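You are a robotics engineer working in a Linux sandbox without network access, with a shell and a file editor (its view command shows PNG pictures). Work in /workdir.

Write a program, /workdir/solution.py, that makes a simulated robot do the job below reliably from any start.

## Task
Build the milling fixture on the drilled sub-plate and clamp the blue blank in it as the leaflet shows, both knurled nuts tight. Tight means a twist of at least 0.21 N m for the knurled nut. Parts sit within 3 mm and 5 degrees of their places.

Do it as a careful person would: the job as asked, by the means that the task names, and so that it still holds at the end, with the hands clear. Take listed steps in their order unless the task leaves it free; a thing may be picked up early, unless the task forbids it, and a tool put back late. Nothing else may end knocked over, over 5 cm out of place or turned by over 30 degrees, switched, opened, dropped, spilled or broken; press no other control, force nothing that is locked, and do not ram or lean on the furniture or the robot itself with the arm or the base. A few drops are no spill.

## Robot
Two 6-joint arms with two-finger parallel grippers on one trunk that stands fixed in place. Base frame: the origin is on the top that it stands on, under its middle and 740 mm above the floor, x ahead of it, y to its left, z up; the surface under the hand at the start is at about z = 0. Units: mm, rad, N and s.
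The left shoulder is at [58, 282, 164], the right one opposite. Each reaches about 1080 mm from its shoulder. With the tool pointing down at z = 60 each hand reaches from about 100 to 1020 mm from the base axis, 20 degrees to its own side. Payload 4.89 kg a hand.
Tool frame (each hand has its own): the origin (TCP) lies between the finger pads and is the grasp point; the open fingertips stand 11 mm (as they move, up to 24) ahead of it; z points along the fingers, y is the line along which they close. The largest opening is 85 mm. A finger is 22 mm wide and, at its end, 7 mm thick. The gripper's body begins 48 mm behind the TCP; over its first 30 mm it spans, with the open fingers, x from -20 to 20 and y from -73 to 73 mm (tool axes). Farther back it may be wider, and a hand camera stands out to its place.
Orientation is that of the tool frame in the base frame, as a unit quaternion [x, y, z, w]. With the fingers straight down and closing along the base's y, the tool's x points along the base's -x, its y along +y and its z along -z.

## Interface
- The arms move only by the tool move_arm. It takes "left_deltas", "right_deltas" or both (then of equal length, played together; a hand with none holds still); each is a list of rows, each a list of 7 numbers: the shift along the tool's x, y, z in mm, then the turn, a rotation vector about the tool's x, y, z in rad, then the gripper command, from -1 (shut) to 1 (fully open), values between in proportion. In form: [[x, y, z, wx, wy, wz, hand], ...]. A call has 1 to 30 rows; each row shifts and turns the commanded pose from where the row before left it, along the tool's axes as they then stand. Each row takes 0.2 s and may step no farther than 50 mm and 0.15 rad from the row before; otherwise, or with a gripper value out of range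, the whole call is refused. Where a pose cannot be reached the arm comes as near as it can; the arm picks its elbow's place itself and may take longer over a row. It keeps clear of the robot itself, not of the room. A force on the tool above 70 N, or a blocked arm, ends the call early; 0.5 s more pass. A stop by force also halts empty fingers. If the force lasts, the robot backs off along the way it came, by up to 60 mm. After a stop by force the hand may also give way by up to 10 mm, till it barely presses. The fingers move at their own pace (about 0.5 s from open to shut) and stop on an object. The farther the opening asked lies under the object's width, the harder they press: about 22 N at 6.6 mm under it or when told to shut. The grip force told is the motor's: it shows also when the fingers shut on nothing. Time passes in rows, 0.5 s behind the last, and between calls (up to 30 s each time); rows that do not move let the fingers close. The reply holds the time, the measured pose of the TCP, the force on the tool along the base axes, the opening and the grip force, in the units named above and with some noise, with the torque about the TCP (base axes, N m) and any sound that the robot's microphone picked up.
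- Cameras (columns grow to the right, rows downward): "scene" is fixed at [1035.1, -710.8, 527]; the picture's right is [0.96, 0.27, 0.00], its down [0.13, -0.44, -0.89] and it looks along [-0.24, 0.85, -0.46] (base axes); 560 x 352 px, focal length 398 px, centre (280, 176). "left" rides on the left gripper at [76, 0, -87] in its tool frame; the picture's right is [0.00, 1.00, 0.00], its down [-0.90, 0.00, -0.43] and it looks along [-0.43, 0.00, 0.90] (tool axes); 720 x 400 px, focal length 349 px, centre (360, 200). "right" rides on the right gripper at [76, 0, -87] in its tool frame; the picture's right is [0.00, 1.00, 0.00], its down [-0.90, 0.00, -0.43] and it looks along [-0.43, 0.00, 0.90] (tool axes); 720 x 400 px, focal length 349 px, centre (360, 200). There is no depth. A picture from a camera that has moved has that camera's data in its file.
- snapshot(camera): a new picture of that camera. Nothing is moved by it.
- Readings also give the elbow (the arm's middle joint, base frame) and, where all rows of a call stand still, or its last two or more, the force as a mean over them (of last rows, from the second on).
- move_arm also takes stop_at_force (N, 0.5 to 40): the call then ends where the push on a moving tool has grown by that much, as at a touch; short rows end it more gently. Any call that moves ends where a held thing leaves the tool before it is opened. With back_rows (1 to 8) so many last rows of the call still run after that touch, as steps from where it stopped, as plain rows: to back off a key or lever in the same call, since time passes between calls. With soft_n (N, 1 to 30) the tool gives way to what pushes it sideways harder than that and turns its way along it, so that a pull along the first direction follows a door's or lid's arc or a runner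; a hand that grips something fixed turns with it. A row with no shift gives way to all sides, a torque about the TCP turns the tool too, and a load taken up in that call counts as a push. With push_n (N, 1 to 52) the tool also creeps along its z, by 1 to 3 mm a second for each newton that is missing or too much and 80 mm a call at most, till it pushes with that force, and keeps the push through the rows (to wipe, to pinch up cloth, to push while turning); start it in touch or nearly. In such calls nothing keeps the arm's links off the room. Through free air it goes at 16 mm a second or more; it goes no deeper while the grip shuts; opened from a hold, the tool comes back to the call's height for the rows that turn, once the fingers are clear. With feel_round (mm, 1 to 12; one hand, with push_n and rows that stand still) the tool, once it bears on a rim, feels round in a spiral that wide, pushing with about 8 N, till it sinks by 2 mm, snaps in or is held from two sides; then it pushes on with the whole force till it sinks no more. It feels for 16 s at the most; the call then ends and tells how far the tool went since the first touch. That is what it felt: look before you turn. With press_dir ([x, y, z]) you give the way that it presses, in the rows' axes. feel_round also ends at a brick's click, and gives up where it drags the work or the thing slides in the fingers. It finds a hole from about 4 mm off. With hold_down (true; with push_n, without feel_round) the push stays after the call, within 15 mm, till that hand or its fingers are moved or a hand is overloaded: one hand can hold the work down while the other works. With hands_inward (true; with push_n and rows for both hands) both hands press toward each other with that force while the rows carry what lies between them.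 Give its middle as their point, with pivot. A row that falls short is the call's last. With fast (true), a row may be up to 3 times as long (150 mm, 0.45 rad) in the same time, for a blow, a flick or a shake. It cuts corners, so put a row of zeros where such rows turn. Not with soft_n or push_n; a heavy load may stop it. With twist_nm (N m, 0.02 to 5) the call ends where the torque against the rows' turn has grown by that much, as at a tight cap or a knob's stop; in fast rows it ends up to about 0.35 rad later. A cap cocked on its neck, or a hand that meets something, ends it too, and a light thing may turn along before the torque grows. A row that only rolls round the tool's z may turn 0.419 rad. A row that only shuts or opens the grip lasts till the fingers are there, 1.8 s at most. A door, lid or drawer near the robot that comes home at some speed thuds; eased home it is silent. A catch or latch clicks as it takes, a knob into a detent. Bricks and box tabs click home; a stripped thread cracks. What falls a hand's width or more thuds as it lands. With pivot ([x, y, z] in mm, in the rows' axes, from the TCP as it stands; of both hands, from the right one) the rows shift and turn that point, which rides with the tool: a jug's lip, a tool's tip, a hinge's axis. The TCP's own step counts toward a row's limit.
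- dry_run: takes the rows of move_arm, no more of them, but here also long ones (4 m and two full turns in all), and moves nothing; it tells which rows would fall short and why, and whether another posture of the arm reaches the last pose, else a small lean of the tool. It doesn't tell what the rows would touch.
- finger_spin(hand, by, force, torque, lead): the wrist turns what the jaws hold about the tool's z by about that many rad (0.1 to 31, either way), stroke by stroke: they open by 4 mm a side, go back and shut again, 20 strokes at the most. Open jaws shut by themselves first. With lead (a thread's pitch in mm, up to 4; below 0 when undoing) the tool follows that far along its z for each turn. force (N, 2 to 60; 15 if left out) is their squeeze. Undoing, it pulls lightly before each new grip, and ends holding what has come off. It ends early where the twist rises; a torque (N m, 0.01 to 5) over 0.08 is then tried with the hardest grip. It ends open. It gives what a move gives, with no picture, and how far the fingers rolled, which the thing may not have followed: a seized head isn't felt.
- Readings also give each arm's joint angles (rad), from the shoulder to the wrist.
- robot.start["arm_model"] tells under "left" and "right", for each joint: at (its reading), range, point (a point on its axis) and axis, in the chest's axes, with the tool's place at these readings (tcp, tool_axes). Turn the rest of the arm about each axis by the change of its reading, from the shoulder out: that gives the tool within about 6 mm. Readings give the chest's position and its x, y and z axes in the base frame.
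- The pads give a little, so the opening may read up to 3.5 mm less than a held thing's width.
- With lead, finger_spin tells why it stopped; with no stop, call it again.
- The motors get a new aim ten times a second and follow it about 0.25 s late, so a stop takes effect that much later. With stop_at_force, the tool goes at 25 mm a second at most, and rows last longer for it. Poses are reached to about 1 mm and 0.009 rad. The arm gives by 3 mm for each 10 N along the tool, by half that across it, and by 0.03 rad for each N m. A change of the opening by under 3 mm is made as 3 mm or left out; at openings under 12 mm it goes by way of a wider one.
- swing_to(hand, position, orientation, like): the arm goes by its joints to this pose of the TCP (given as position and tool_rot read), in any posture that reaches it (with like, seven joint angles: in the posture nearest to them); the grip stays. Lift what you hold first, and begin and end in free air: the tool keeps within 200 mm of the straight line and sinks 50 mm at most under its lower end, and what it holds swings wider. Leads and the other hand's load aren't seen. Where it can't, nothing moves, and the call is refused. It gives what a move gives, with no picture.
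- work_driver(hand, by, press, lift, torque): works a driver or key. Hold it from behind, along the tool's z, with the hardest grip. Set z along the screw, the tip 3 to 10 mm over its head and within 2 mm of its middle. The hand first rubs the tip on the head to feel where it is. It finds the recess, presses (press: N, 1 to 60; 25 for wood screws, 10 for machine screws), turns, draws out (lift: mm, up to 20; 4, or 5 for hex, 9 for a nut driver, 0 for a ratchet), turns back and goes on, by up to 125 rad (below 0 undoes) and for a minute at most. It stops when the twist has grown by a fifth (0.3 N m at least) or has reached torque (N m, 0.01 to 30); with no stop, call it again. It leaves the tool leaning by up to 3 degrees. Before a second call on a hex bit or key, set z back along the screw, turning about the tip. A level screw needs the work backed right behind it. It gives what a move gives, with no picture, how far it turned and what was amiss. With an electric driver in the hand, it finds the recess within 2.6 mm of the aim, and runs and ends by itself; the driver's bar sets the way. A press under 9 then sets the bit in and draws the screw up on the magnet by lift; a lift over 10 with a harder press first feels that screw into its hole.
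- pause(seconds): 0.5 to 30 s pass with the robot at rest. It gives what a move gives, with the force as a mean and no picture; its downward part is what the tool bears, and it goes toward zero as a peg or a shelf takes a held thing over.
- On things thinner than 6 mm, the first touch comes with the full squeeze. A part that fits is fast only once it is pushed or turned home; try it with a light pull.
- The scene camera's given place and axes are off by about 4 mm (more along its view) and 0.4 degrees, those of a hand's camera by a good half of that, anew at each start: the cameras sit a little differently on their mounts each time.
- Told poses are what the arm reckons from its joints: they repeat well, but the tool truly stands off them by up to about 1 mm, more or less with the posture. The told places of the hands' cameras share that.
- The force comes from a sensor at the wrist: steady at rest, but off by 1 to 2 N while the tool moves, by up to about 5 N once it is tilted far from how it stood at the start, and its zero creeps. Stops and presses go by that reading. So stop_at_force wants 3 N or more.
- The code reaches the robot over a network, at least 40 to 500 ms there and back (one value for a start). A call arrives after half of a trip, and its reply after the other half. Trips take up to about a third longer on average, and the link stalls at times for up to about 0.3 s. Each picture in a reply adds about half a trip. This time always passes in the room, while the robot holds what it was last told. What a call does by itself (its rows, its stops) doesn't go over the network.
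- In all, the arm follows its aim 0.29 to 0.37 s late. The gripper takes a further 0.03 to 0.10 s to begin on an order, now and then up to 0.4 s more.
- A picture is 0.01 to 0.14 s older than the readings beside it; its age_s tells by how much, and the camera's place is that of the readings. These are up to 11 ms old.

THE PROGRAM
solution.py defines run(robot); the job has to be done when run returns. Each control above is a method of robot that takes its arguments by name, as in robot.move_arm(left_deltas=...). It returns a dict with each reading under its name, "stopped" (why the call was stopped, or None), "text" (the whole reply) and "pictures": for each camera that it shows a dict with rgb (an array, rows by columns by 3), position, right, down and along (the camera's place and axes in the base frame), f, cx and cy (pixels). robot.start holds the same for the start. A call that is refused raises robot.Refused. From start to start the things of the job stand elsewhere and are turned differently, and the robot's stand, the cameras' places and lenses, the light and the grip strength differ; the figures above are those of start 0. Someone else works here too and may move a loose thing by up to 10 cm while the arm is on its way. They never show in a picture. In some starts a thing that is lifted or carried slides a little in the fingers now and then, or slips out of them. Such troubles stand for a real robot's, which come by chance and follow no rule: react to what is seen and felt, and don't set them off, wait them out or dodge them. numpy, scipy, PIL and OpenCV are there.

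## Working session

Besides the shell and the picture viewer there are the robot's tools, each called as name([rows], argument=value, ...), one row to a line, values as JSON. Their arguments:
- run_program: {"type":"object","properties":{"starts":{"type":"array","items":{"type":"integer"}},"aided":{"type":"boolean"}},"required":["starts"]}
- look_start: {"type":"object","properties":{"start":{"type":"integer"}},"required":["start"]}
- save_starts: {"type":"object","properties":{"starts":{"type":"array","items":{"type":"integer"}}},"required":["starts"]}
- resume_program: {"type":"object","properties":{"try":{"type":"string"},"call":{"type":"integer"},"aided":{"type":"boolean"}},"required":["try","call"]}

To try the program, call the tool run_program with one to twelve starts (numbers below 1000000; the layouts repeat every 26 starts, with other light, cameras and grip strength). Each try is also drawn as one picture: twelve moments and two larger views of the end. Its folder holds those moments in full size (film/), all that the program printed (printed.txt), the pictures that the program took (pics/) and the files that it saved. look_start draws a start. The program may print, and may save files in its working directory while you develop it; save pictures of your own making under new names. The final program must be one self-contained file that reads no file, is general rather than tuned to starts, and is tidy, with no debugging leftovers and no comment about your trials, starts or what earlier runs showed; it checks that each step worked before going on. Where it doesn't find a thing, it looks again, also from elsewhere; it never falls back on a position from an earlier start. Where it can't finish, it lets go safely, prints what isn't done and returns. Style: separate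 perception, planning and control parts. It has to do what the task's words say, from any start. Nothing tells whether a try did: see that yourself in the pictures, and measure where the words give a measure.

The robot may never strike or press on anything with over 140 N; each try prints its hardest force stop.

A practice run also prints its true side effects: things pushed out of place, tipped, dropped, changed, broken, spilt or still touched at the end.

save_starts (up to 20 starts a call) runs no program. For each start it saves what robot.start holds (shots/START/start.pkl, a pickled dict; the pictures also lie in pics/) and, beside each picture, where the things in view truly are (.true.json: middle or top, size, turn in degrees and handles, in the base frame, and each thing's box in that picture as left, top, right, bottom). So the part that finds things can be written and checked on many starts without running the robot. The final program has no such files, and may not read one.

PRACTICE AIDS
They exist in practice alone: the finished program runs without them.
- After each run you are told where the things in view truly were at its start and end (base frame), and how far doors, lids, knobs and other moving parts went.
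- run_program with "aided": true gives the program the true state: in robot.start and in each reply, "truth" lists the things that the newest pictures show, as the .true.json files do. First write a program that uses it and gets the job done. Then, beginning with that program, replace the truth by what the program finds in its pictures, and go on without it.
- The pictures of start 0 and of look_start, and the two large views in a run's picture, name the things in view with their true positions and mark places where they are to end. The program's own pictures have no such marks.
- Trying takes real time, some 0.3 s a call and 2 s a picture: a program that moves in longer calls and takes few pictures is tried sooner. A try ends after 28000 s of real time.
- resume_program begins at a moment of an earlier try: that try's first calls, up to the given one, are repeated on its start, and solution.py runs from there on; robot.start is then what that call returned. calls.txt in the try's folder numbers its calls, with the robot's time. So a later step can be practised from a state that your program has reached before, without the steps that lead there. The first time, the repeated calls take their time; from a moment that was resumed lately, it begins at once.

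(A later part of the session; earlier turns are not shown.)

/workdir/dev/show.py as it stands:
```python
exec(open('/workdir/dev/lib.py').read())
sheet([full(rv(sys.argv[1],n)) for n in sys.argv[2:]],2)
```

```bash
cd /workdir && W=260 dev/lg 022_start26 | grep -v "saf': 6.0" | sed -n '190,300p' | cut -c1-250
```

```text
[566 1269] find_held v83 nut[0.4 0. 28. ]y180.0t180.0 => ([0.3 -0.2 28.1]y180.0t180.0 0.42) world [834.7 17.7 101.6]y-14.7t0.3TRUTH [834.0, 18.0, 110.0] y143.0 t1 z[101.0, 120.0] 
[570 1276] {'saf': 4.0} [835.7, 17.6, 115.7] f [0.2, 1.7, 1.3] tq [-0.3, 0.06, 0.04] gap 29.2 STOP 6 
[571 1294] {'push_n': 6.0, 'feel_round': 3.0} [835.2, 17.7, 114.8] f [21.0, -7.7, 0.1] tq [-0.33, -0.26, -0.01] gap 28.8 went: [-0.3, 0.1, -0.7]
[572 1300] {'push_n': 5.0} [834.6, 18.1, 114.0] f [13.9, -5.4, 5.4] tq [-0.39, -0.25, 0.03] gap 28.8
[572 1300] > tighten left [834.8 18.3 80. ]y-14.9 [835.1 18.4 108.1]y165.1t180.0
[573 1364] finger_spin {'hand': 'left', 'by': 19.0, 'force': 15.0, 'torque': 0.32, 'lead': 1.25} [834.4, 18.5, 111.8] f [0.3, 1.6, 0.3] tq [-0.23, 0.05, 0.04] gap 44.4 fingers rolled: 15.533 strokes: 6
[574 1425] finger_spin {'hand': 'left', 'by': 19.0, 'force': 15.0, 'torque': 0.32, 'lead': 1.25} [834.6, 18.1, 109.8] f [0.1, 1.5, -0.2] tq [-0.2, 0.05, 0.03] gap 44.4 fingers rolled: 15.708 strokes: 6
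[575 1460] finger_spin {'hand': 'left', 'by': 19.0, 'force': 15.0, 'torque': 0.32, 'lead': 1.25} [835.3, 18.1, 109.1] f [-0.4, 1.4, 0.2] tq [-0.21, -0.02, 0.03] gap 44.4 fingers rolled: 3.962 strokes: 4 stopped: the twist at the wrist rose to the tor
[578 1463] {'twist_nm': 0.25} [835.2, 18.1, 109.2] f [-0.1, 1.0, -0.1] tq [-0.06, -0.03, -0.38] gap 29.2 STOP 2 the torque grew by the amount asked
[582 1469] locate v84 nut [834.8 18.3 80. ]y-14.9 => ([836.4 18.3 80. ]y-14.9 0.51) TRUTH [835.0, 18.0, 89.0] y101.0 t0 z[80.0, 98.0] 
[582 1469] plan => (M(left c9.1 w30 lean -15>-15 tip[-1.8 0. 4.7] to [725. 100. 0.]y-15.0) False) 10.7s
[582 1469] > grasp nut[1001. 360.3 -0. ]y119.9 M(left c9.1 w30 lean -15>-15 tip[-1.8 0. 4.7] to [725. 100. 0.]y-15.0)
[584 1486] locate v85 nut [1001. 360.3 -0. ]y149.9 => ([1000.1 360.2 -0. ]y149.9 0.46) TRUTH [1000.0, 360.0, 9.0] y-153.0 t0 z[0.0, 18.0] 
[593 1503] > put left [725. 100. 0.]y-15.0
[599 1521] find_held v86 nut[-2. 0. 27.5]y180.0t165.0 => ([-2.1 0.3 27.7]y-180.0t164.9 0.40) world [725.4 100.9 14.4]y-14.9t0.2TRUTH [724.0, 101.0, 24.0] y42.0 t0 z[14.0, 33.0] 
[601 1525] {'saf': 5.0} [730.1, 97.5, 27.0] f [-0.5, 1.6, 1.1] tq [-0.18, -0.07, 0.11] gap 30.0 STOP 6 
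[605 1531] locate v87 nut [725. 100. 0.]y-15.0 => ([725.5 99. -0. ]y-15.0 0.52) TRUTH [724.0, 99.0, 9.0] y42.0 t0 z[0.0, 18.0] 
[605 1531] plan => (M(left c4.0 w30 lean 0>0 tip[0. 0. 4.5] to [834.5 202.3 80. ]y0.1) False) 1.9s
[605 1531] > grasp nut[725.5 99. -0. ]y-15.0 M(left c4.0 w30 lean 0>0 tip[0. 0. 4.5] to [834.5 202.3 80. ]y0.1)
[607 1535] locate v88 nut [725.5 99. -0. ]y-15.0 => ([725.5 99.3 -0.1]y-15.0 0.54) TRUTH [724.0, 99.0, 9.0] y42.0 t0 z[0.0, 18.0] 
[617 1554] > screw_on left [834.5 202.3 80. ]y0.1
[621 1560] find_held v89 nut[0.1 0. 28.1]y180.0t180.0 => ([-0.4 0.4 28. ]y-180.0t180.0 0.51) world [835.3 202.6 101.8]y0.3t0.1TRUTH [834.0, 202.0, 111.0] y57.0 t0 z[101.0, 120.0] 
[623 1564] {'saf': 4.0} [835.1, 202.1, 115.8] f [-0.5, 1.2, 0.0] tq [-0.2, -0.07, 0.01] gap 29.5 STOP 6 
[624 1568] {'push_n': 6.0, 'feel_round': 3.0} [835.2, 202.1, 115.8] f [-0.9, 1.4, 0.2] tq [-0.21, 0.05, 0.04] gap 29.5 went: [0.1, 0.0, 0.0] STOP 4 sank
[625 1574] {'push_n': 5.0} [835.1, 201.9, 115.2] f [-1.2, 1.3, 3.7] tq [-0.16, 0.01, 0.05] gap 29.5
[625 1574] > tighten left [834.5 202.3 80. ]y0.1 [834.2 201.9 108.1]y-179.9t180.0
[626 1636] finger_spin {'hand': 'left', 'by': 19.0, 'force': 15.0, 'torque': 0.32, 'lead': 1.25} [835.2, 202.1, 112.1] f [-0.5, 1.2, -0.5] tq [-0.16, -0.04, 0.0] gap 44.9 fingers rolled: 15.533 strokes: 6
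[627 1697] finger_spin {'hand': 'left', 'by': 19.0, 'force': 15.0, 'torque': 0.32, 'lead': 1.25} [835.1, 201.9, 110.8] f [-0.5, 1.3, -0.3] tq [-0.17, -0.03, 0.01] gap 44.9 fingers rolled: 15.708 strokes: 6
[628 1732] finger_spin {'hand': 'left', 'by': 19.0, 'force': 15.0, 'torque': 0.32, 'lead': 1.25} [834.8, 201.7, 110.1] f [-0.5, 0.9, -0.3] tq [-0.14, -0.02, 0.02] gap 44.4 fingers rolled: 3.962 strokes: 4 stopped: the twist at the wrist rose to the t
[631 1736] {'twist_nm': 0.25} [834.8, 201.7, 110.2] f [0.0, 1.7, 0.1] tq [-0.26, 0.05, -0.17] gap 29.2 STOP 2 the torque grew by the amount asked
[632 1748] finger_spin {'hand': 'left', 'by': 19.0, 'force': 15.0, 'torque': 0.32, 'lead': 1.25} [834.8, 201.7, 110.2] f [-0.8, 1.3, -0.5] tq [-0.18, -0.08, 0.02] gap 44.4 fingers rolled: 0.0 strokes: 2 stopped: the twist at the wrist rose to the tor
[635 1752] {'twist_nm': 0.25} [834.8, 201.7, 110.3] f [-0.9, 1.2, -0.3] tq [-0.18, -0.1, -0.12] gap 29.2 STOP 2 the torque grew by the amount asked
[636 1763] finger_spin {'hand': 'left', 'by': 19.0, 'force': 15.0, 'torque': 0.32, 'lead': 1.25} [834.8, 201.7, 110.3] f [-0.5, 1.2, 0.2] tq [-0.18, -0.04, 0.01] gap 44.4 fingers rolled: 0.0 strokes: 2 stopped: the twist at the wrist rose to the torq
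[639 1768] {'twist_nm': 0.25} [834.8, 201.7, 110.5] f [-0.4, 1.7, -0.7] tq [-0.25, -0.06, -0.12] gap 29.2 STOP 2 the torque grew by the amount asked
[640 1779] finger_spin {'hand': 'left', 'by': 19.0, 'force': 15.0, 'torque': 0.32, 'lead': 1.25} [834.8, 201.7, 110.5] f [-0.5, 1.1, -0.4] tq [-0.14, -0.04, 0.02] gap 44.4 fingers rolled: 0.0 strokes: 2 stopped: the twist at the wrist rose to the tor
[643 1783] {'twist_nm': 0.25} [834.8, 201.7, 110.5] f [-0.5, 1.2, -0.2] tq [-0.16, -0.04, -0.1] gap 29.2 STOP 2 the torque grew by the amount asked
[643 1783] !! tighten the nut does not come tight
[643 1783] !! screw_on the nut does not come tight
[643 1783] PRINT Trying again: the nut does not come tight.
[643 1783] > let_go left
[646 1789] > search [834.5 202.3 80. ]
[651 1795] find_strays => ([847.3 225.6 80. ]) v90 
[651 1795] > inspect [847.3 225.6 80. ]
[654 1799] find_strays => ([850.8 216.8 78. ] [846.6 37.2 86. ]) v91 
[657 1804] find_strays => ([893.8 299.8 8. ]) v92 
[660 1810] find_strays => () v93 
[660 1810] identify => ([836. 202. 80.]y100.2 0.70) (v91 v92 v93)nut mid[836. 202. 89.]TRUTH [835.0, 202.0, 89.0] y2.0 t0 z[80.0, 98.0] 4.9s
[660 1810] > grasp nut[836. 202. 80.]y100.2 M(left c4.0 w30 lean -0>0 tip[0. 0. 4.5] to [834.5 202.3 80. ]y0.1)
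[664 1825] locate v94 nut [836. 202. 80.]y-4.8 => ([836.2 202.3 80. ]y-4.8 0.52) TRUTH [835.0, 202.0, 89.0] y2.0 t0 z[80.0, 98.0] 
[670 1838] > tighten left [834.5 202.3 80. ]y90.1 [834.5 202.3 108.2]y-89.9t180.0
[671 1849] finger_spin {'hand': 'left', 'by': 19.0, 'force': 15.0, 'torque': 0.32, 'lead': 1.25} [835.8, 201.5, 108.3] f [-0.9, 1.1, -0.5] tq [-0.18, -0.1, 0.02] gap 44.4 fingers rolled: 0.14 strokes: 2 stopped: the twist at the wrist rose to the tor
[674 1853] {'twist_nm': 0.25} [835.9, 201.6, 108.6] f [-0.1, 1.7, -0.8] tq [-0.26, 0.01, -0.19] gap 29.2 STOP 2 the torque grew by the amount asked
[675 1866] finger_spin {'hand': 'left', 'by': 19.0, 'force': 15.0, 'torque': 0.32, 'lead': 1.25} [835.9, 201.6, 108.5] f [-0.6, 1.1, -0.7] tq [-0.18, -0.03, 0.02] gap 44.4 fingers rolled: 0.0 strokes: 2 stopped: the twist at the wrist rose to the tor
[678 1870] {'twist_nm': 0.25} [835.9, 201.6, 108.6] f [-0.9, 1.3, 0.3] tq [-0.17, -0.06, -0.11] gap 29.2 STOP 2 the torque grew by the amount asked
[679 1882] finger_spin {'hand': 'left', 'by': 19.0, 'force': 15.0, 'torque': 0.32, 'lead': 1.25} [835.9, 201.6, 108.5] f [0.0, 0.7, -0.5] tq [-0.12, 0.03, 0.0] gap 44.4 fingers rolled: 0.0 strokes: 2 stopped: the twist at the wrist rose to the torque
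[682 1887] {'twist_nm': 0.25} [835.9, 201.7, 108.6] f [-0.5, 1.6, -1.1] tq [-0.2, -0.05, -0.02] gap 29.2 STOP 2 the torque grew by the amount asked
[683 1900] finger_spin {'hand': 'left', 'by': 19.0, 'force': 15.0, 'torque': 0.32, 'lead': 1.25} [835.6, 201.4, 108.3] f [-0.2, 1.6, -1.0] tq [-0.24, 0.0, 0.01] gap 44.4 fingers rolled: 0.471 strokes: 2 stopped: the twist at the wrist rose to the tor
[686 1905] {'twist_nm': 0.25} [835.6, 201.5, 108.5] f [0.3, 1.3, -0.9] tq [-0.15, 0.05, -0.02] gap 29.2 STOP 2 the torque grew by the amount asked
[687 1917] finger_spin {'hand': 'left', 'by': 19.0, 'force': 15.0, 'torque': 0.32, 'lead': 1.25} [835.6, 201.5, 108.5] f [-0.3, 1.8, -0.7] tq [-0.26, -0.01, 0.01] gap 44.4 fingers rolled: 0.0 strokes: 2 stopped: the twist at the wrist rose to the tor
[690 1921] {'twist_nm': 0.25} [835.6, 201.5, 108.6] f [-0.5, 1.3, -0.9] tq [-0.17, -0.06, -0.02] gap 29.2 STOP 2 the torque grew by the amount asked
[691 1933] finger_spin {'hand': 'left', 'by': 19.0, 'force': 15.0, 'torque': 0.32, 'lead': 1.25} [835.6, 201.5, 108.7] f [-0.5, 1.2, -0.7] tq [-0.18, -0.03, 0.02] gap 44.4 fingers rolled: 0.0 strokes: 2 stopped: the twist at the wrist rose to the tor
[694 1937] {'twist_nm': 0.25} [835.6, 201.5, 108.8] f [-0.3, 1.3, -0.9] tq [-0.19, -0.01, -0.01] gap 29.2 STOP 2 the torque grew by the amount asked
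[694 1937] !! tighten the nut does not come tight
[694 1937] PRINT Trying again: the nut does not come tight.
[694 1937] > let_go left
[697 1942] > search [834.5 202.3 80. ]
[702 1950] find_strays => () v95 
[705 1955] find_strays => ([811.2 191.1 32. ] [846.2 168.2 74. ]) v96 
[705 1955] > inspect [846.2 168.2 74. ]
[708 1960] find_strays => () v97 
[708 1960] > inspect [811.2 191.1 32. ]
[711 1964] find_strays => () v98 
[714 1968] find_strays => () v99 
[717 1973] find_strays => ([818.8 179.9 78. ] [855.3 189.7 36. ]) v100 
[717 1973] > inspect [818.8 179.9 78. ]
[720 1977] find_strays => () v101 
[720 1977] > inspect [855.3 189.7 36. ]
[723 1981] find_strays => () v102 
[726 1985] find_strays => () v103 
[729 1990] find_strays => () v104 
[732 1995] find_strays => ([848. 210.7 86. ] [812. 189.7 34. ]) v105 
[732 1995] > inspect [848. 210.7 86. ]
[735 2000] find_strays => () v106 
[735 2000] > inspect [812. 189.7 34. ]
[738 2004] find_strays => () v107 
[741 2009] find_strays => () v108 
[745 2016] find_strays => ([799.7 128.9 38. ]) v109 
[745 2016] > inspect [799.7 128.9 38. ]
[750 2025] find_strays => () v110 
[753 2031] find_strays => () v111 
[756 2035] find_strays => ([826.9 193.3 42. ]) v112 
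[759 2042] find_strays => () v113 
[762 2047] find_strays => () v114 
[765 2052] find_strays => ([789.5 -262.8 22. ]) v115 
[765 2052] > inspect [789.5 -262.8 22. ]
[768 2057] find_strays => () v116 
[771 2061] find_strays => () v117 
[777 2075] find_strays => () v118 
[780 2080] find_strays => () v119 
[784 2088] find_strays => ([840.2 202.5 94. ]) v120 
[784 2088] > inspect [840.2 202.5 94. ]
[787 2092] find_strays => ([841.7 202.3 94. ]) v121 
[790 2097] find_strays => ([852.8 228.4 78. ]) v122 
[793 2101] find_strays => ([850.7 206.1 86. ]) v123 
[793 2101] identify => ([834.7 202.1 79.9]y107.7 0.71) (v121 v122 v123)nut mid[834.7 202.1 88.9]TRUTH [835.0, 202.0, 89.0] y-2.0 t0 z[80.0, 98.0] 3.5s
[793 2101] > grasp nut[834.7 202.1 79.9]y107.7 M(left c4.0 w30 lean -0>0 tip[0. 0. 4.5] to [834.5 202.3 80. ]y-179.9)
[798 2119] locate v124 nut [834.7 202.1 79.9]y167.7 => ([836.4 202.4 79.8]y167.7 0.54) TRUTH [835.0, 202.0, 89.0] y-2.0 t0 z[80.0, 98.0] 
[804 2131] > tighten left [834.5 202.3 80. ]y90.1 [834.5 202.3 108.2]y90.1t180.0
[805 2142] finger_spin {'hand': 'left', 'by': 19.0, 'force': 15.0, 'torque': 0.32, 'lead': 1.25} [836.1, 201.5, 108.2] f [-0.1, 1.9, -0.4] tq [-0.3, 0.04, 0.02] gap 44.4 fingers rolled: 0.017 strokes: 2 stopped: the twist at the wrist rose to the tor
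[808 2147] {'twist_nm': 0.25} [836.1, 201.5, 108.3] f [-0.8, 1.8, -0.7] tq [-0.24, -0.07, -0.15] gap 29.2 STOP 2 the torque grew by the amount asked
[809 2158] finger_spin {'hand': 'left', 'by': 19.0, 'force': 15.0, 'torque': 0.32, 'lead': 1.25} [836.1, 201.5, 108.2] f [0.0, 1.8, 0.2] tq [-0.27, 0.04, 0.03] gap 44.4 fingers rolled: 0.0 strokes: 2 stopped: the twist at the wrist rose to the torque
```

```bash
cd /workdir && W=230 dev/lg 022_start30 | grep -v "saf': 6.0\|   locate\|plan =>\|find_strays" | sed -n '12,200p' | cut -c1-220
```

```text
[61 102] > put right [835.7 169. 24. ]y-74.8
[66 112] find_held v17 button[-11.5 0. 27.1]y180.0t127.5 => ([-13.3 0.1 27. ]y180.0t127.5 0.80) world [835.9 169.4 47.1]y-74.9t0.2TRUTH [836.0, 168.0, 48.0] y-179.0 t1 z[36.0, 60.0] 
[70 119] {'saf': 5.0} [839.0, 155.9, 49.9] f [-1.3, -3.7, 1.1] tq [0.51, 0.04, -0.15] gap 16.1
[74 124] locate v18 button [835.7 169. 24. ]y-74.8 => ([835.4 169.3 24. ]y-74.8 0.64) TRUTH [835.0, 168.0, 24.0] y-179.0 t0 z[12.0, 36.0] 
[74 124] > grasp button[865.8 -210.5 18. ]y90.1 M(right c6.5 w16 lean -15>-15 tip[-3.5 0. 4.4] to [852. 53. 24.]y-104.8)
[77 130] locate v19 button [865.8 -210.5 18. ]y-59.9 => ([865.6 -211.1 18. ]y-59.9 0.80) TRUTH [865.0, -212.0, 18.0] y-180.0 t0 z[6.0, 30.0] 
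[85 144] > put right [852. 53. 24.]y-104.8
[89 152] find_held v20 button[-4.8 0. 28.1]y180.0t165.0 => ([-5.2 -0. 28.2]y-180.0t165.0 0.65) world [852.1 53.1 47.6]y-104.8t0.4TRUTH [852.0, 51.0, 48.0] y135.0 t1 z[36.0, 60.0] 
[93 158] {'saf': 5.0} [851.1, 50.9, 62.7] f [-0.7, -1.5, 0.3] tq [0.12, -0.03, 0.0] gap 16.1 STOP 7 
[94 161] {'push_n': 10.0, 'feel_round': 4.0} [850.6, 50.3, 52.3] f [0.1, -1.1, 0.8] tq [0.13, -0.01, 0.04] gap 16.1 went: [-0.2, -0.4, -10.3] STOP 4 sank
[98 166] locate v21 button [852. 53. 24.]y-104.8 => ([851.8 53.5 24. ]y-104.8 0.65) TRUTH [851.0, 52.0, 24.0] y135.0 t0 z[12.0, 36.0] 
[98 166] > grasp button[866.2 -254.9 18. ]y90.1 M(right c7.3 w16 lean -22>-22 tip[-6. 0. 5.8] to [820. 52.9 24. ]y-59.8)
[101 171] locate v22 button [866.2 -254.9 18. ]y-59.9 => ([865.1 -254.6 18. ]y-59.9 0.93) TRUTH [865.0, -256.0, 18.0] y-180.0 t0 z[6.0, 30.0] 
[108 184] > put right [820. 52.9 24. ]y-59.8
[112 191] find_held v23 button[-8.3 0. 27.3]y180.0t157.5 => ([-9.3 -0.1 27.3]y-180.0t157.5 0.67) world [820.4 52.6 48. ]y-59.7t0.4TRUTH [820.0, 51.0, 48.0] y180.0 t1 z[36.0, 60.0] 
[115 196] {'saf': 5.0} [820.9, 51.5, 63.2] f [-1.0, -1.4, -0.7] tq [0.15, 0.02, -0.04] gap 16.1 STOP 6 
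[116 199] {'push_n': 10.0, 'feel_round': 4.0} [820.7, 50.6, 52.4] f [-0.2, -1.1, -0.6] tq [0.17, 0.02, -0.02] gap 16.1 went: [0.0, -0.5, -10.2] STOP 4 sank
[120 204] locate v24 button [820. 52.9 24. ]y-59.8 => ([819.7 53.1 24. ]y-59.8 0.81) TRUTH [819.0, 52.0, 24.0] y-180.0 t0 z[12.0, 36.0] 
[120 204] > grasp pin[815.8 -122.5 18. ]y90.1 M(right c12.3 w16 lean 0>0 tip[0. 0. 1.5] to [836.3 -17. 24. ]y60.2)
[123 214] locate v25 pin [815.8 -122.5 18. ]y15.1 => ([815.7 -123.1 18. ]y15.1 0.71) TRUTH [815.0, -124.0, 26.0] y-180.0 t0 z[6.0, 46.0] 
[129 225] > put right [836.3 -17. 24. ]y60.2
[132 229] find_held v26 pin[-0.1 0. 25.8]y180.0t180.0 => ([-0.3 -0. 25.9]y-180.0t179.9 0.58) world [836.3 -17.1 48.1]y60.2t0.3TRUTH [835.0, -18.0, 57.0] y-135.0 t0 z[36.0, 77.0] 
[134 233] {'saf': 5.0} [835.4, -17.2, 49.8] f [0.2, -0.4, 0.8] tq [0.03, 0.02, 0.01] gap 16.1 STOP 11 
[138 238] locate v27 pin [836.3 -17. 24. ]y60.2 => ([835.9 -17. 24. ]y60.2 0.74) TRUTH [835.0, -18.0, 32.0] y-135.0 t0 z[12.0, 52.0] 
[138 238] > grasp pin[836.3 -17. 24. ]y60.2 M(left c7.6 w16 lean -30>-30 tip[-4.6 0. 7.1] to [835.8 135. 24. ]y-134.8)
[143 252] locate v28 pin [836.3 -17. 24. ]y-164.8 => ([835.8 -20.3 24. ]y-164.8 0.69) TRUTH [835.0, -18.0, 32.0] y-135.0 t0 z[12.0, 52.0] 
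[151 265] > put left [835.8 135. 24. ]y-134.8
[155 272] find_held v29 pin[-7.5 0. 28.2]y180.0t150.0 => ([-9.6 -0.6 28.1]y-180.0t150.1 0.68) world [836.2 133.1 47.6]y-135.0t0.6TRUTH [836.0, 136.0, 56.0] y-107.0 t0 z[36.0, 76.0] 
[158 276] {'saf': 5.0} [832.2, 130.2, 64.8] f [0.5, 0.0, 2.1] tq [-0.1, 0.08, -0.03] gap 15.6 STOP 6 
[159 282] {'push_n': 10.0, 'feel_round': 4.0} [829.9, 127.7, 52.7] f [0.0, -0.4, 2.1] tq [-0.07, 0.13, 0.0] gap 15.6 went: [-2.2, -2.1, -12.0] STOP 4 sank
[163 286] locate v30 pin [835.8 135. 24. ]y-134.8 => ([836. 131.9 24. ]y-134.8 0.72) TRUTH [835.0, 134.0, 32.0] y-107.0 t0 z[12.0, 52.0] 
[163 286] > grasp pin[815.6 -166.6 18. ]y90.1 M(right c7.0 w16 lean -23>-22 tip[-5.7 0. 5.7] to [835.9 87. 24. ]y-89.8)
[166 297] locate v31 pin [815.6 -166.6 18. ]y75.1 => ([815.5 -167.5 18. ]y75.1 0.67) TRUTH [815.0, -168.0, 26.0] y-180.0 t0 z[6.0, 46.0] 
[172 308] > put right [835.9 87. 24. ]y-89.8
[177 320] find_held v32 pin[-7.2 0. 28. ]y180.0t157.5 => ([-7.2 0.1 28. ]y-180.0t157.7 0.49) world [835.6 87.9 47.9]y-89.6t0.5TRUTH [835.0, 86.0, 56.0] y15.0 t0 z[36.0, 76.0] 
[181 326] {'saf': 5.0} [835.8, 83.0, 63.0] f [-0.6, -2.3, -0.1] tq [0.2, 0.04, 0.01] gap 16.1 STOP 6 
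[182 329] {'push_n': 10.0, 'feel_round': 4.0} [835.4, 82.3, 52.7] f [0.1, -1.6, 0.0] tq [0.26, 0.0, 0.01] gap 16.1 went: [-0.2, -0.5, -10.3] STOP 4 sank
[186 334] locate v33 pin [835.9 87. 24. ]y-89.8 => ([835.7 87.8 24. ]y-89.8 0.76) TRUTH [835.0, 86.0, 32.0] y14.0 t0 z[12.0, 52.0] 
[186 334] > grasp post[815.9 -210.6 18. ]y90.1 M(right c10.5 w20 lean -0>0 tip[0. 0. 12.] to [836.3 -17. 24. ]y60.2)
[191 346] locate v34 post [815.9 -210.6 18. ]y0.1 => ([815.7 -211.3 18. ]y0.1 0.67) TRUTH [815.0, -212.0, 34.0] y-180.0 t0 z[6.0, 61.0] 
[198 359] > put right [836.3 -17. 24. ]y60.2
[201 363] find_held v35 post[-0.2 0. 35.8]y180.0t180.0 => ([0.3 0.1 36.2]y180.0t179.9 0.63) world [836.3 -18. 48.2]y60.0t0.4TRUTH [836.0, -18.0, 64.0] y-120.0 t1 z[36.0, 92.0] 
[203 366] {'saf': 5.0} [836.0, -16.6, 70.5] f [-0.4, -0.8, 0.3] tq [-0.02, 0.06, 0.01] gap 19.9 STOP 6 
[204 370] {'push_n': 10.0, 'feel_round': 4.0} [835.4, -17.2, 60.1] f [0.3, -0.6, 1.0] tq [0.06, -0.05, 0.01] gap 19.9 went: [-0.6, -0.6, -10.5] STOP 4 sank
[208 375] locate v36 post [836.3 -17. 24. ]y60.2 => ([835.7 -17.6 24. ]y60.2 0.68) TRUTH [835.0, -18.0, 40.0] y-120.0 t0 z[12.0, 67.0] 
[208 375] > grasp post[836.3 -17. 24. ]y60.2 M(left c6.3 w20 lean -23>-23 tip[-4.6 0. 12.9] to [835.5 239. 24. ]y120.2)
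[213 388] locate v37 post [836.3 -17. 24. ]y-164.8 => ([835.7 -20. 24. ]y-164.8 0.76) TRUTH [835.0, -18.0, 40.0] y-120.0 t0 z[12.0, 67.0] 
[220 401] > put left [835.5 239. 24. ]y120.2
[221 404] {} [831.2, -20.9, 141.1] f [0.6, 0.4, 0.2] tq [-0.05, 0.07, -0.04] gap 0.0 STOP 5 the held thing left the tool
[221 404] SLID post tool [-31.6 0.2 75.6] base [-0.1 -0.3 -81.9] tilt 0 at [835.0, -18.0, 40.0]
[221 404] !! put the left arm was stopped on its way: STOP 5 the held thing left the tool
[221 404] PRINT Trying again: the left arm was stopped on its way: STOP 5 the held thing left the tool
[221 404] > let_go left
[224 409] > search [831.2 -20.9 0. ]
[229 414] > inspect [836.2 -28. 32. ]
[238 426] identify => ([835.8 -20. 67. ]y11.6t180.0 0.33) (v39 v40 v41)post mid[835.8 -20. 51. ]TRUTH [835.0, -18.0, 40.0] y-120.0 t0 z[12.0, 67.0] 6.1s
[238 426] identify => ([834.3 -17.5 65.4]y108.1t174.8 0.35) (v40 v41 v39)post mid[835. -18.8 49.5]TRUTH [835.0, -18.0, 40.0] y-120.0 t0 z[12.0, 67.0] 6.6s
[238 426] identify => ([835.8 -20.2 67. ]y76.3t180.0 0.34) (v41 v39 v40)post mid[835.8 -20.2 51. ]TRUTH [835.0, -18.0, 40.0] y-120.0 t0 z[12.0, 67.0] 6.5s
[238 426] > inspect [877.9 -48.8 32. ]
[241 452] > inspect [820. 39.7 40. ]
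[244 455] > inspect [850.6 39.7 40. ]
[253 467] identify => ([821.8 52. 60. ]y-180.0t180.0 0.31) (v44 v45 v46)post mid[821.8 52. 44. ]TRUTH [835.0, -18.0, 40.0] y-120.0 t0 z[12.0, 67.0] 6.2s
[253 467] identify => ([819.7 52.3 24. ]y90.2 0.25) (v45 v46 v44)post mid[819.7 52.3 40. ]TRUTH [835.0, -18.0, 40.0] y-120.0 t0 z[12.0, 67.0] 5.2s
[253 467] identify => ([821.8 52. 60. ]y180.0t180.0 0.31) (v46 v44 v45)post mid[821.8 52. 44. ]TRUTH [835.0, -18.0, 40.0] y-120.0 t0 z[12.0, 67.0] 4.2s
[253 467] > inspect [835.1 72.9 38. ]
[256 486] > inspect [836.8 119.9 36. ]
[265 497] identify => ([832.3 159.7 33.9]y-85.3t90.0 0.24) (v48 v49 v50)post mid[831. 175.6 33.9]TRUTH [835.0, -18.0, 40.0] y-120.0 t0 z[12.0, 67.0] 7.1s
[265 497] identify => ([843.1 165.6 45.3]y-79.9t70.2 0.22) (v49 v50 v48)post mid[840.5 180.4 50.7]TRUTH [835.0, -18.0, 40.0] y-120.0 t0 z[12.0, 67.0] 4.9s
[265 497] identify => ([829.7 195.5 39.8]y-86.0t90.0 0.23) (v50 v48 v49)post mid[830.8 179.6 39.8]TRUTH [835.0, -18.0, 40.0] y-120.0 t0 z[12.0, 67.0] 4.1s
[265 497] > inspect [836.4 141.6 58. ]
[274 525] identify => ([831.5 159.9 34. ]y72.2t90.0 0.23) (v51 v52 v53)post mid[836.4 175.2 34. ]TRUTH [835.0, -18.0, 40.0] y-120.0 t0 z[12.0, 67.0] 5.6s
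[274 525] identify => ([833.5 164.9 59.5]y-180.0t176.4 0.25) (v52 v53 v51)post mid[833.8 165.8 43.5]TRUTH [835.0, -18.0, 40.0] y-120.0 t0 z[12.0, 67.0] 5.8s
[274 525] identify => ([842.8 194.1 33.8]y71.2t90.0 0.22) (v53 v51 v52)post mid[837.7 179. 33.8]TRUTH [835.0, -18.0, 40.0] y-120.0 t0 z[12.0, 67.0] 4.2s
[277 544] > inspect [827.7 -95.8 24. ]
[286 557] identify => ([835.8 -15.8 35.9]y89.6t86.5 0.28) (v55 v56 v57)post mid[835.7 -31.7 36.8]TRUTH [835.0, -18.0, 40.0] y-120.0 t0 z[12.0, 67.0] 6.7s
[286 557] identify => ([836. -20.2 62.4]y-6.8t149.5 0.26) (v56 v57 v55)post mid[844.1 -21.2 48.6]TRUTH [835.0, -18.0, 40.0] y-120.0 t0 z[12.0, 67.0] 6.3s
[286 557] identify => ([835.8 -15.8 35.9]y89.6t86.5 0.28) (v57 v55 v56)post mid[835.7 -31.7 36.9]TRUTH [835.0, -18.0, 40.0] y-120.0 t0 z[12.0, 67.0] 6.6s
[289 580] > inspect [836.7 -27.4 32. ]
[298 593] identify => ([835.6 -20.5 34.9]y12.7 0.36) (v59 v60 v61)post mid[835.6 -20.5 50.9]TRUTH [835.0, -18.0, 40.0] y-120.0 t0 z[12.0, 67.0] 6.1s
[298 593] identify => ([835.7 -20.3 35. ]y-58.0 0.35) (v60 v61 v59)post mid[835.7 -20.3 51. ]TRUTH [835.0, -18.0, 40.0] y-120.0 t0 z[12.0, 67.0] 6.6s
[298 593] identify => ([829.9 -21.3 62.5]y18.5t169.6 0.34) (v61 v59 v60)post mid[832.7 -20.4 46.8]TRUTH [835.0, -18.0, 40.0] y-120.0 t0 z[12.0, 67.0] 6.0s
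[298 593] > inspect [791.3 -45.3 32. ]
[307 627] identify => ([839.8 -17.5 35.3]y38.5t27.1 0.29) (v62 v63 v64)post mid[834.1 -22. 49.6]TRUTH [835.0, -18.0, 40.0] y-120.0 t0 z[12.0, 67.0] 4.4s
[307 627] identify => ([833.9 -19.1 66.9]y180.0t180.0 0.26) (v63 v64 v62)post mid[833.9 -19.1 50.9]TRUTH [835.0, -18.0, 40.0] y-120.0 t0 z[12.0, 67.0] 5.1s
[307 627] identify => ([835.6 -20.2 66.9]y40.1t180.0 0.37) (v64 v62 v63)post mid[835.6 -20.2 50.9]TRUTH [835.0, -18.0, 40.0] y-120.0 t0 z[12.0, 67.0] 6.6s
[307 627] > inspect [883.5 -45.2 32. ]
[316 658] identify => ([852.2 -44.7 36. ]y-55.9t45.6 0.22) (v65 v66 v67)post mid[845.8 -35.2 47.2]TRUTH [835.0, -18.0, 40.0] y-120.0 t0 z[12.0, 67.0] 6.8s
[316 658] identify => ([809.7 -42. 56.7]y-179.5t135.7 0.18) (v66 v67 v65)post mid[798.5 -42.1 45.3]TRUTH [835.0, -18.0, 40.0] y-120.0 t0 z[12.0, 67.0] 6.5s
[316 658] identify => ([835. -19.8 66.7]y-60.0t180.0 0.31) (v67 v65 v66)post mid[835. -19.8 50.7]TRUTH [835.0, -18.0, 40.0] y-120.0 t0 z[12.0, 67.0] 6.5s
[316 658] > inspect [864.5 -96.9 24. ]
[325 694] identify => ([833.7 -94.1 24.6]y-179.5t71.8 0.14) (v68 v69 v70)post mid[848.9 -93.9 29.6]TRUTH [835.0, -18.0, 40.0] y-120.0 t0 z[12.0, 67.0] 6.3s
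[325 694] identify => ([831.9 -94.1 25.1]y0.1t90.0 0.18) (v69 v70 v68)post mid[847.9 -94. 25.1]TRUTH [835.0, -18.0, 40.0] y-120.0 t0 z[12.0, 67.0] 6.2s
[325 694] identify => ([808.8 -123.5 29.5]y-109.5t29.4 0.14) (v70 v68 v69)post mid[811.4 -116.1 43.4]TRUTH [835.0, -18.0, 40.0] y-120.0 t0 z[12.0, 67.0] 5.7s
[325 694] > inspect [866.7 -211.7 26. ]
[331 719] > inspect [814.7 38.4 38. ]
[340 732] identify => ([836.4 52. 74.4]y89.1t73.7 0.20) (v73 v74 v75)post mid[836.2 36.6 78.9]TRUTH [835.0, -18.0, 40.0] y-120.0 t0 z[12.0, 67.0] 6.2s
[340 732] identify => ([847.6 52.2 45.6]y-48.0t74.1 0.20) (v74 v75 v73)post mid[837.3 63.6 50. ]TRUTH [835.0, -18.0, 40.0] y-120.0 t0 z[12.0, 67.0] 3.9s
[340 732] identify => ([838.4 78. 39.2]y-123.4t106.8 0.20) (v75 v73 v74)post mid[830. 65.2 34.6]TRUTH [835.0, -18.0, 40.0] y-120.0 t0 z[12.0, 67.0] 6.2s
[340 732] > inspect [833.6 72.9 36. ]
[349 762] identify => ([850.6 43.2 35. ]y111.7t90.0 0.20) (v76 v77 v78)post mid[844.7 58.1 35. ]TRUTH [835.0, -18.0, 40.0] y-120.0 t0 z[12.0, 67.0] 7.0s
[349 762] identify => ([818.5 47.3 40.2]y8.1t106.6 0.24) (v77 v78 v76)post mid[833.7 49.4 35.7]TRUTH [835.0, -18.0, 40.0] y-120.0 t0 z[12.0, 67.0] 5.1s
[349 762] identify => ([828.3 80.4 62.3]y-106.6t121.0 0.21) (v78 v76 v77)post mid[824.4 67.3 54.1]TRUTH [835.0, -18.0, 40.0] y-120.0 t0 z[12.0, 67.0] 7.0s
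[352 785] > inspect [843.7 19.6 94. ]
[355 790] > inspect [839.3 163.3 44. ]
[364 802] identify => ([834.1 164.2 48.7]y-89.7t116.3 0.21) (v81 v82 v83)post mid[834.1 149.9 41.6]TRUTH [835.0, -18.0, 40.0] y-120.0 t0 z[12.0, 67.0] 5.5s
[364 802] identify => ([834. 168.2 65.5]y180.0t177.2 0.23) (v82 v83 v81)post mid[834.7 168.5 49.5]TRUTH [835.0, -18.0, 40.0] y-120.0 t0 z[12.0, 67.0] 4.2s
[364 802] identify => ([835.7 191.5 55.9]y-93.0t135.8 0.22) (v83 v81 v82)post mid[835.2 180.3 44.4]TRUTH [835.0, -18.0, 40.0] y-120.0 t0 z[12.0, 67.0] 4.0s
[376 832] > inspect [859. -130.4 26. ]
[385 846] identify => ([857.7 -93.5 46.9]y179.7t90.0 0.13) (v88 v89 v90)post mid[841.7 -93.4 46.9]TRUTH [835.0, -18.0, 40.0] y-120.0 t0 z[12.0, 67.0] 6.4s
[385 846] identify => ([826.8 -93.4 48.9]y-178.3t136.3 0.15) (v89 v90 v88)post mid[815.7 -93.7 37.4]TRUTH [835.0, -18.0, 40.0] y-120.0 t0 z[12.0, 67.0] 6.2s
[385 846] identify => ([860.1 -93.6 43.2]y-179.1t122.4 0.15) (v90 v88 v89)post mid[846.6 -93.8 34.6]TRUTH [835.0, -18.0, 40.0] y-120.0 t0 z[12.0, 67.0] 5.6s
[385 846] > inspect [810.2 -173.5 26. ]
[388 867] > inspect [859. -173.5 26. ]
[391 873] > inspect [801.8 -260.1 58. ]
[404 895] identify => ([827.6 -258.1 44. ]y-178.8t90.0 0.13) (v93 v94 v95)post mid[811.6 -258.4 44. ]TRUTH [815.0, -256.0, 34.0] y-180.0 t0 z[6.0, 61.0] 4.2s
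[404 895] identify => ([832.2 -269.8 27.8]y180.0t90.0 0.09) (v94 v95 v93)post mid[816.2 -269.8 27.8]TRUTH [815.0, -256.0, 34.0] y-180.0 t0 z[6.0, 61.0] 3.5s
[404 895] identify => ([816.4 -267.4 57.5]y-177.8t149.2 0.10) (v95 v93 v94)post mid[808.2 -267.8 43.8]TRUTH [815.0, -256.0, 34.0] y-180.0 t0 z[6.0, 61.0] 3.6s
[413 924] > inspect [942.2 64.9 32. ]
[422 935] identify => ([946.4 1.6 39. ]y20.5t100.1 0.14) (v99 v100 v101)post mid[961.2 7.1 36.2]TRUTH [835.0, -18.0, 40.0] y-120.0 t0 z[12.0, 67.0] 5.7s
[422 935] identify => ([918.5 6.3 63.4]y-24.2t152.9 0.16) (v100 v101 v99)post mid[925.2 3.3 49.2]TRUTH [835.0, -18.0, 40.0] y-120.0 t0 z[12.0, 67.0] 4.0s
[422 935] identify => ([900.5 -26.1 53.3]y-5.1t14.7 0.12) (v101 v99 v100)post mid[896.4 -25.7 68.8]TRUTH [835.0, -18.0, 40.0] y-120.0 t0 z[12.0, 67.0] 5.7s
[422 935] > inspect [935.6 106. 22. ]
[431 961] identify => ([947.1 92.1 34. ]y92.7t90.0 0.16) (v102 v103 v104)post mid[947.9 76.1 34. ]TRUTH [835.0, -18.0, 40.0] y-120.0 t0 z[12.0, 67.0] 6.5s
[431 961] identify => ([909. 69.4 23.7]y73.0t110.2 0.22) (v103 v104 v102)post mid[913.4 83.8 18.2]TRUTH [835.0, -18.0, 40.0] y-120.0 t0 z[12.0, 67.0] 6.6s
[431 961] identify => ([914.8 67. 46.4]y70.6t111.4 0.16) (v104 v102 v103)post mid[919.8 81. 40.6]TRUTH [835.0, -18.0, 40.0] y-120.0 t0 z[12.0, 67.0] 4.9s
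[447 1010] > inspect [825.1 276. 30. ]
[456 1024] > inspect [810.6 -173.6 26. ]
[459 1029] > inspect [810.5 -216.2 26. ]
[469 1045] identify => ([821.4 -270.5 36.5]y-58.7t46.9 0.22) (v113 v114 v115)post mid[815.4 -260.5 47.4]TRUTH [815.0, -256.0, 34.0] y-180.0 t0 z[6.0, 61.0] 4.6s
[469 1045] identify => ([829.2 -271.7 32.1]y-43.8t48.2 0.30) (v114 v115 v113)post mid[820.6 -263.4 42.8]TRUTH [815.0, -256.0, 34.0] y-180.0 t0 z[6.0, 61.0] 4.4s
[469 1045] identify => ([822.9 -270.8 37.7]y-31.1t90.0 0.23) (v115 v113 v114)post mid[809.2 -262.5 37.7]TRUTH [815.0, -256.0, 34.0] y-180.0 t0 z[6.0, 61.0] 3.3s
[469 1045] > inspect [859.7 -216.4 26. ]
[472 1060] > inspect [859.1 -258.9 26. ]
[478 1068] > inspect [832.1 23.8 94. ]
[487 1082] identify => ([832.7 78.2 47.4]y-117.0t119.4 0.25) (v119 v120 v121)post mid[826.4 65.8 39.6]TRUTH [835.0, -18.0, 40.0] y-120.0 t0 z[12.0, 67.0] 6.0s
[487 1082] identify => ([835.8 -19.7 35. ]y-38.0 0.43) (v120 v121 v119)post mid[835.8 -19.7 51. ]TRUTH [835.0, -18.0, 40.0] y-120.0 t0 z[12.0, 67.0] 3.8s
[487 1082] identify => ([836.9 -18.2 62.6]y-89.6t72.6 0.24) (v121 v119 v120)post mid[836.8 -2.9 67.4]TRUTH [835.0, -18.0, 40.0] y-120.0 t0 z[12.0, 67.0] 4.0s
[490 1099] > inspect [873. -78.8 8. ]
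[499 1115] identify => ([803.1 -93.2 47.4]y180.0t90.0 0.15) (v123 v124 v125)post mid[819.1 -93.2 47.4]TRUTH [835.0, -18.0, 40.0] y-120.0 t0 z[12.0, 67.0] 6.1s
[499 1115] identify => ([828.1 -93.5 42.4]y-0.9t120.8 0.14) (v124 v125 v123)post mid[841.9 -93.7 34.2]TRUTH [835.0, -18.0, 40.0] y-120.0 t0 z[12.0, 67.0] 6.2s
[499 1115] identify => ([803.3 -103.7 27.8]y90.1t90.0 0.19) (v125 v123 v124)post mid[803.3 -119.7 27.8]TRUTH [835.0, -18.0, 40.0] y-120.0 t0 z[12.0, 67.0] 5.9s
[505 1144] > inspect [811.2 -123.5 26. ]
[508 1150] > inspect [859.2 -166.2 26. ]
[514 1160] > inspect [856.9 -4.1 32. ]
[523 1173] identify => ([835.6 -20.3 34.9]y-7.4 0.38) (v131 v132 v133)post mid[835.6 -20.3 50.9]TRUTH [835.0, -18.0, 40.0] y-120.0 t0 z[12.0, 67.0] 6.1s
[523 1173] identify => ([834.4 -46.6 33.9]y-92.6t90.0 0.27) (v132 v133 v131)post mid[835.1 -30.6 33.9]TRUTH [835.0, -18.0, 40.0] y-120.0 t0 z[12.0, 67.0] 3.8s
[523 1173] identify => ([834.8 -49.6 39.1]y88.4t102.0 0.23) (v133 v131 v132)post mid[835.2 -34. 35.8]TRUTH [835.0, -18.0, 40.0] y-120.0 t0 z[12.0, 67.0] 3.8s
[523 1173] > inspect [810.4 -215.7 26. ]
[529 1197] > inspect [889.3 -84. 8. ]
[540 1215] > inspect [804. -56.5 18. ]
[550 1232] identify => ([842.9 -20.2 35.5]y-0.1t22.6 0.27) (v139 v140 v141)post mid[836.8 -20.2 50.3]TRUTH [835.0, -18.0, 40.0] y-120.0 t0 z[12.0, 67.0] 4.2s
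[550 1232] identify => ([845. -20.2 35.4]y-0.2t29.4 0.26) (v140 v141 v139)post mid[837.2 -20.2 49.4]TRUTH [835.0, -18.0, 40.0] y-120.0 t0 z[12.0, 67.0] 3.8s
[550 1232] identify => ([835.4 -20.1 63.3]y-1.8t151.8 0.27) (v141 v139 v140)post mid[843. -20.3 49.2]TRUTH [835.0, -18.0, 40.0] y-120.0 t0 z[12.0, 67.0] 4.3s
[550 1232] > inspect [878.5 16.8 32. ]
[562 1265] > inspect [955.9 -52.6 22. ]
[568 1278] > inspect [941.6 64.9 32. ]
[577 1289] identify => ([947.2 -1. 40.8]y5.2t48.7 0.14) (v147 v148 v149)post mid[935.2 -2.1 51.4]TRUTH [835.0, -18.0, 40.0] y-120.0 t0 z[12.0, 67.0] 5.7s
[577 1289] identify => ([908.2 4.3 29.7]y-168.2t45.3 0.14) (v148 v149 v147)post mid[919.4 6.7 40.9]TRUTH [835.0, -18.0, 40.0] y-120.0 t0 z[12.0, 67.0] 5.7s
[577 1289] identify => ([910.1 -11.1 23.7]y-176.8t53.2 0.14) (v149 v147 v148)post mid[922.9 -10.4 33.2]TRUTH [835.0, -18.0, 40.0] y-120.0 t0 z[12.0, 67.0] 5.2s
[577 1289] > inspect [935. 106. 22.]
[583 1313] > inspect [958.3 315.2 14. ]
[592 1336] > inspect [809.8 -274.3 26. ]
[600 1350] > inspect [915.4 -121. 8. ]
[603 1357] > inspect [768. 199.9 10. ]
[609 1366] > inspect [824.7 277.4 14. ]
[615 1376] > grasp post[816. -254.3 18. ]y90.1 M(right c11.0 w20 lean 0>0 tip[0. 0. 12.] to [836.3 -17. 24. ]y60.2)
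[620 1389] locate v161 post [816. -254.3 18. ]y0.1 => ([815.8 -255.4 18. ]y0.1 0.68) TRUTH [815.0, -256.0, 34.0] y-180.0 t0 z[6.0, 61.0] 
[626 1400] > put right [836.3 -17. 24. ]y60.2
[627 1404] SLID post tool [3.9 0.7 -1.2] base [-2.6 -3. 1.3] tilt 10 at [837.0, -33.0, 55.0]
[629 1404] find_held v162 post[0.1 0. 36.4]y180.0t180.0 => ([0.6 -0.1 46.4]y-180.0t179.8 0.34) world [839.6 -30.4 40.3]y60.0t1.6TRUTH [838.0, -32.0, 55.0] y-113.0 t10 z[26.0, 84.0] 
[631 1408] SLID post tool [16.4 0.3 -8. ] base [-8.4 -14.6 7.1] tilt 54 at [820.0, -12.0, 65.0]
[633 1410] {'saf': 5.0} [837.6, -17.9, 90.4] f [-0.2, -0.9, 1.2] tq [0.01, 0.13, 0.02] gap 19.6 STOP 3 
[634 1415] {'push_n': 10.0, 'feel_round': 4.0} [834.4, -22.1, 84.7] f [0.8, -1.3, 1.4] tq [0.05, 0.14, 0.02] gap 19.6 went: [-3.4, -4.3, -5.5] STOP 4 sank
[638 1418] find_held v163 post[0.6 -0.1 46.4]y-180.0t179.8 => ([0.6 0.2 46.4]y-180.0t179.8 0.13) world [836.5 -17.6 48.1]y60.4TRUTH [826.0, -35.0, 71.0] y-104.0 t57 z[46.0, 96.0] 
[642 1424] {'saf': 5.0} [836.9, -16.8, 90.0] f [-0.2, -1.8, 1.1] tq [0.06, 0.07, 0.02] gap 19.6 STOP 4 
[643 1429] {'push_n': 10.0, 'feel_round': 4.0} [834.4, -21.7, 85.3] f [0.2, -1.7, 1.9] tq [0.06, 0.07, -0.01] gap 19.6 went: [-2.5, -4.9, -5.0] STOP 4 sank
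[647 1433] find_held v164 post[0.6 0.2 46.4]y-180.0t179.8 => ([0.6 0.2 46.4]y-180.0t179.7 0.16) world [837.4 -17.6 47.8]y60.4t0.3TRUTH [827.0, -36.0, 71.0] y-105.0 t57 z[46.0, 95.0] 
[651 1438] {'saf': 5.0} [837.1, -17.8, 89.8] f [0.3, -1.0, 0.8] tq [0.03, 0.07, 0.02] gap 19.6 STOP 3 
[652 1456] {'push_n': 10.0, 'feel_round': 4.0} [832.4, -23.0, 83.5] f [-2.5, -3.0, 7.7] tq [0.07, 0.13, 0.01] gap 19.6 went: [-4.8, -5.6, -5.9]
[653 1457] !! put the post does not go home
[653 1457] PRINT Trying again: the post does not go home.
[653 1457] > let_go right
[653 1457] > set_aside right
[656 1467] {'saf': 5.0} [705.2, 60.5, 41.5] f [0.6, -1.0, -0.3] tq [0.16, 0.04, 0.02] gap 19.6 STOP 21 
[659 1472] > search [705. 60. 0.]
[664 1478] > inspect [694.7 40.4 8. ]
[673 1492] identify => ([687.1 26.1 9.9]y60.8t90.0 0.54) (v166 v167 v168)post mid[694.9 40. 9.9]TRUTH [694.0, 39.0, 10.0] y-30.0 t90 z[-1.0, 22.0] 6.0s
[673 1492] > inspect [944. 59.9 32. ]
[682 1510] identify => ([934.1 -1.5 42.8]y-119.2t122.3 0.12) (v169 v170 v171)post mid[927.5 -13.3 34.2]TRUTH [835.0, -18.0, 40.0] y-121.0 t0 z[12.0, 67.0] 6.0s
```

```bash
cd /workdir && W=230 dev/lg 022_start30 1,12; python3 dev/show.py 022_start30 38 39 40 41
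```

```text
[6 12] find_plate => [835.6 105.7 0. ]y89.8 
[9 15] find_stand v2 (plate[835.6 105.7 0. ]y89.8) => stand[551.7 28.7 0. ]y16.9 
[12 20] find_stand v3 (plate[835.6 105.7 0. ]y89.8 stand[551.7 28.7 0. ]y16.9) => stand[214.9 106.7 -0. ]y179.8 
[24 39] calibrate => ([-1.2 0.3 1.5]y-0.1t0.3 [835.9 107.7 0. ]y89.9 0.76) 1.6s
[27 45] find_loose => ((0.70 blank[952.8 27.2 0. ]y93.0) (0.70 strap[744.8 323.7 -0. ]y-112.4) (0.70 strap[825.9 357.1 -0. ]y-66.4) (0.83 washer[915. 301.4 0. ]y120.2)) 
[30 49] find_loose => ((0.81 blank[953.2 26.9 0. ]y93.1) (0.78 strap[745.3 324.9 -0. ]y-112.3) (0.74 strap[826.7 357.4 -0. ]y-66.2) (0.92 washer[915.5 301.9 0. ]y120.1) (0.81 washer[971.2 308.9 0. ]y31.1) (0.90 nut[933.6 363.7 -0.
[43 73] calibrate => ([0.1 -1.2 0.1]y-0.3t0.1 [835.9 111. 0. ]y90.2 0.66) 1.3s
[46 79] find_rack => rack[840.8 -188.7 0. ]y90.1 
[49 82] find_pegs => (post[815.9 -210.6 18. ]y90.1 post[816. -254.3 18. ]y90.1 pin[815.8 -122.5 18. ]y90.1 pin[815.6 -166.6 18. ]y90.1 button[866.2 -254.9 18. ]y90.1 button[865.8 -210.5 18. ]y90.1 button[866. -166.5 18. ]y90.1) 
[49 82] plan => (M(right c9.3 w16 lean -53>-52 tip[-5.1 0. 10.2] to [835.7 169. 24. ]y-74.8) False) 
[49 82] > grasp button[866. -166.5 18. ]y90.1 M(right c9.3 w16 lean -53>-52 tip[-5.1 0. 10.2] to [835.7 169. 24. ]y-74.8)
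[53 88] locate v16 button [866. -166.5 18. ]y-74.9 => ([865.2 -166.1 18. ]y-74.9 0.76) TRUTH [865.0, -168.0, 18.0] y-180.0 t0 z[6.0, 30.0] 
```

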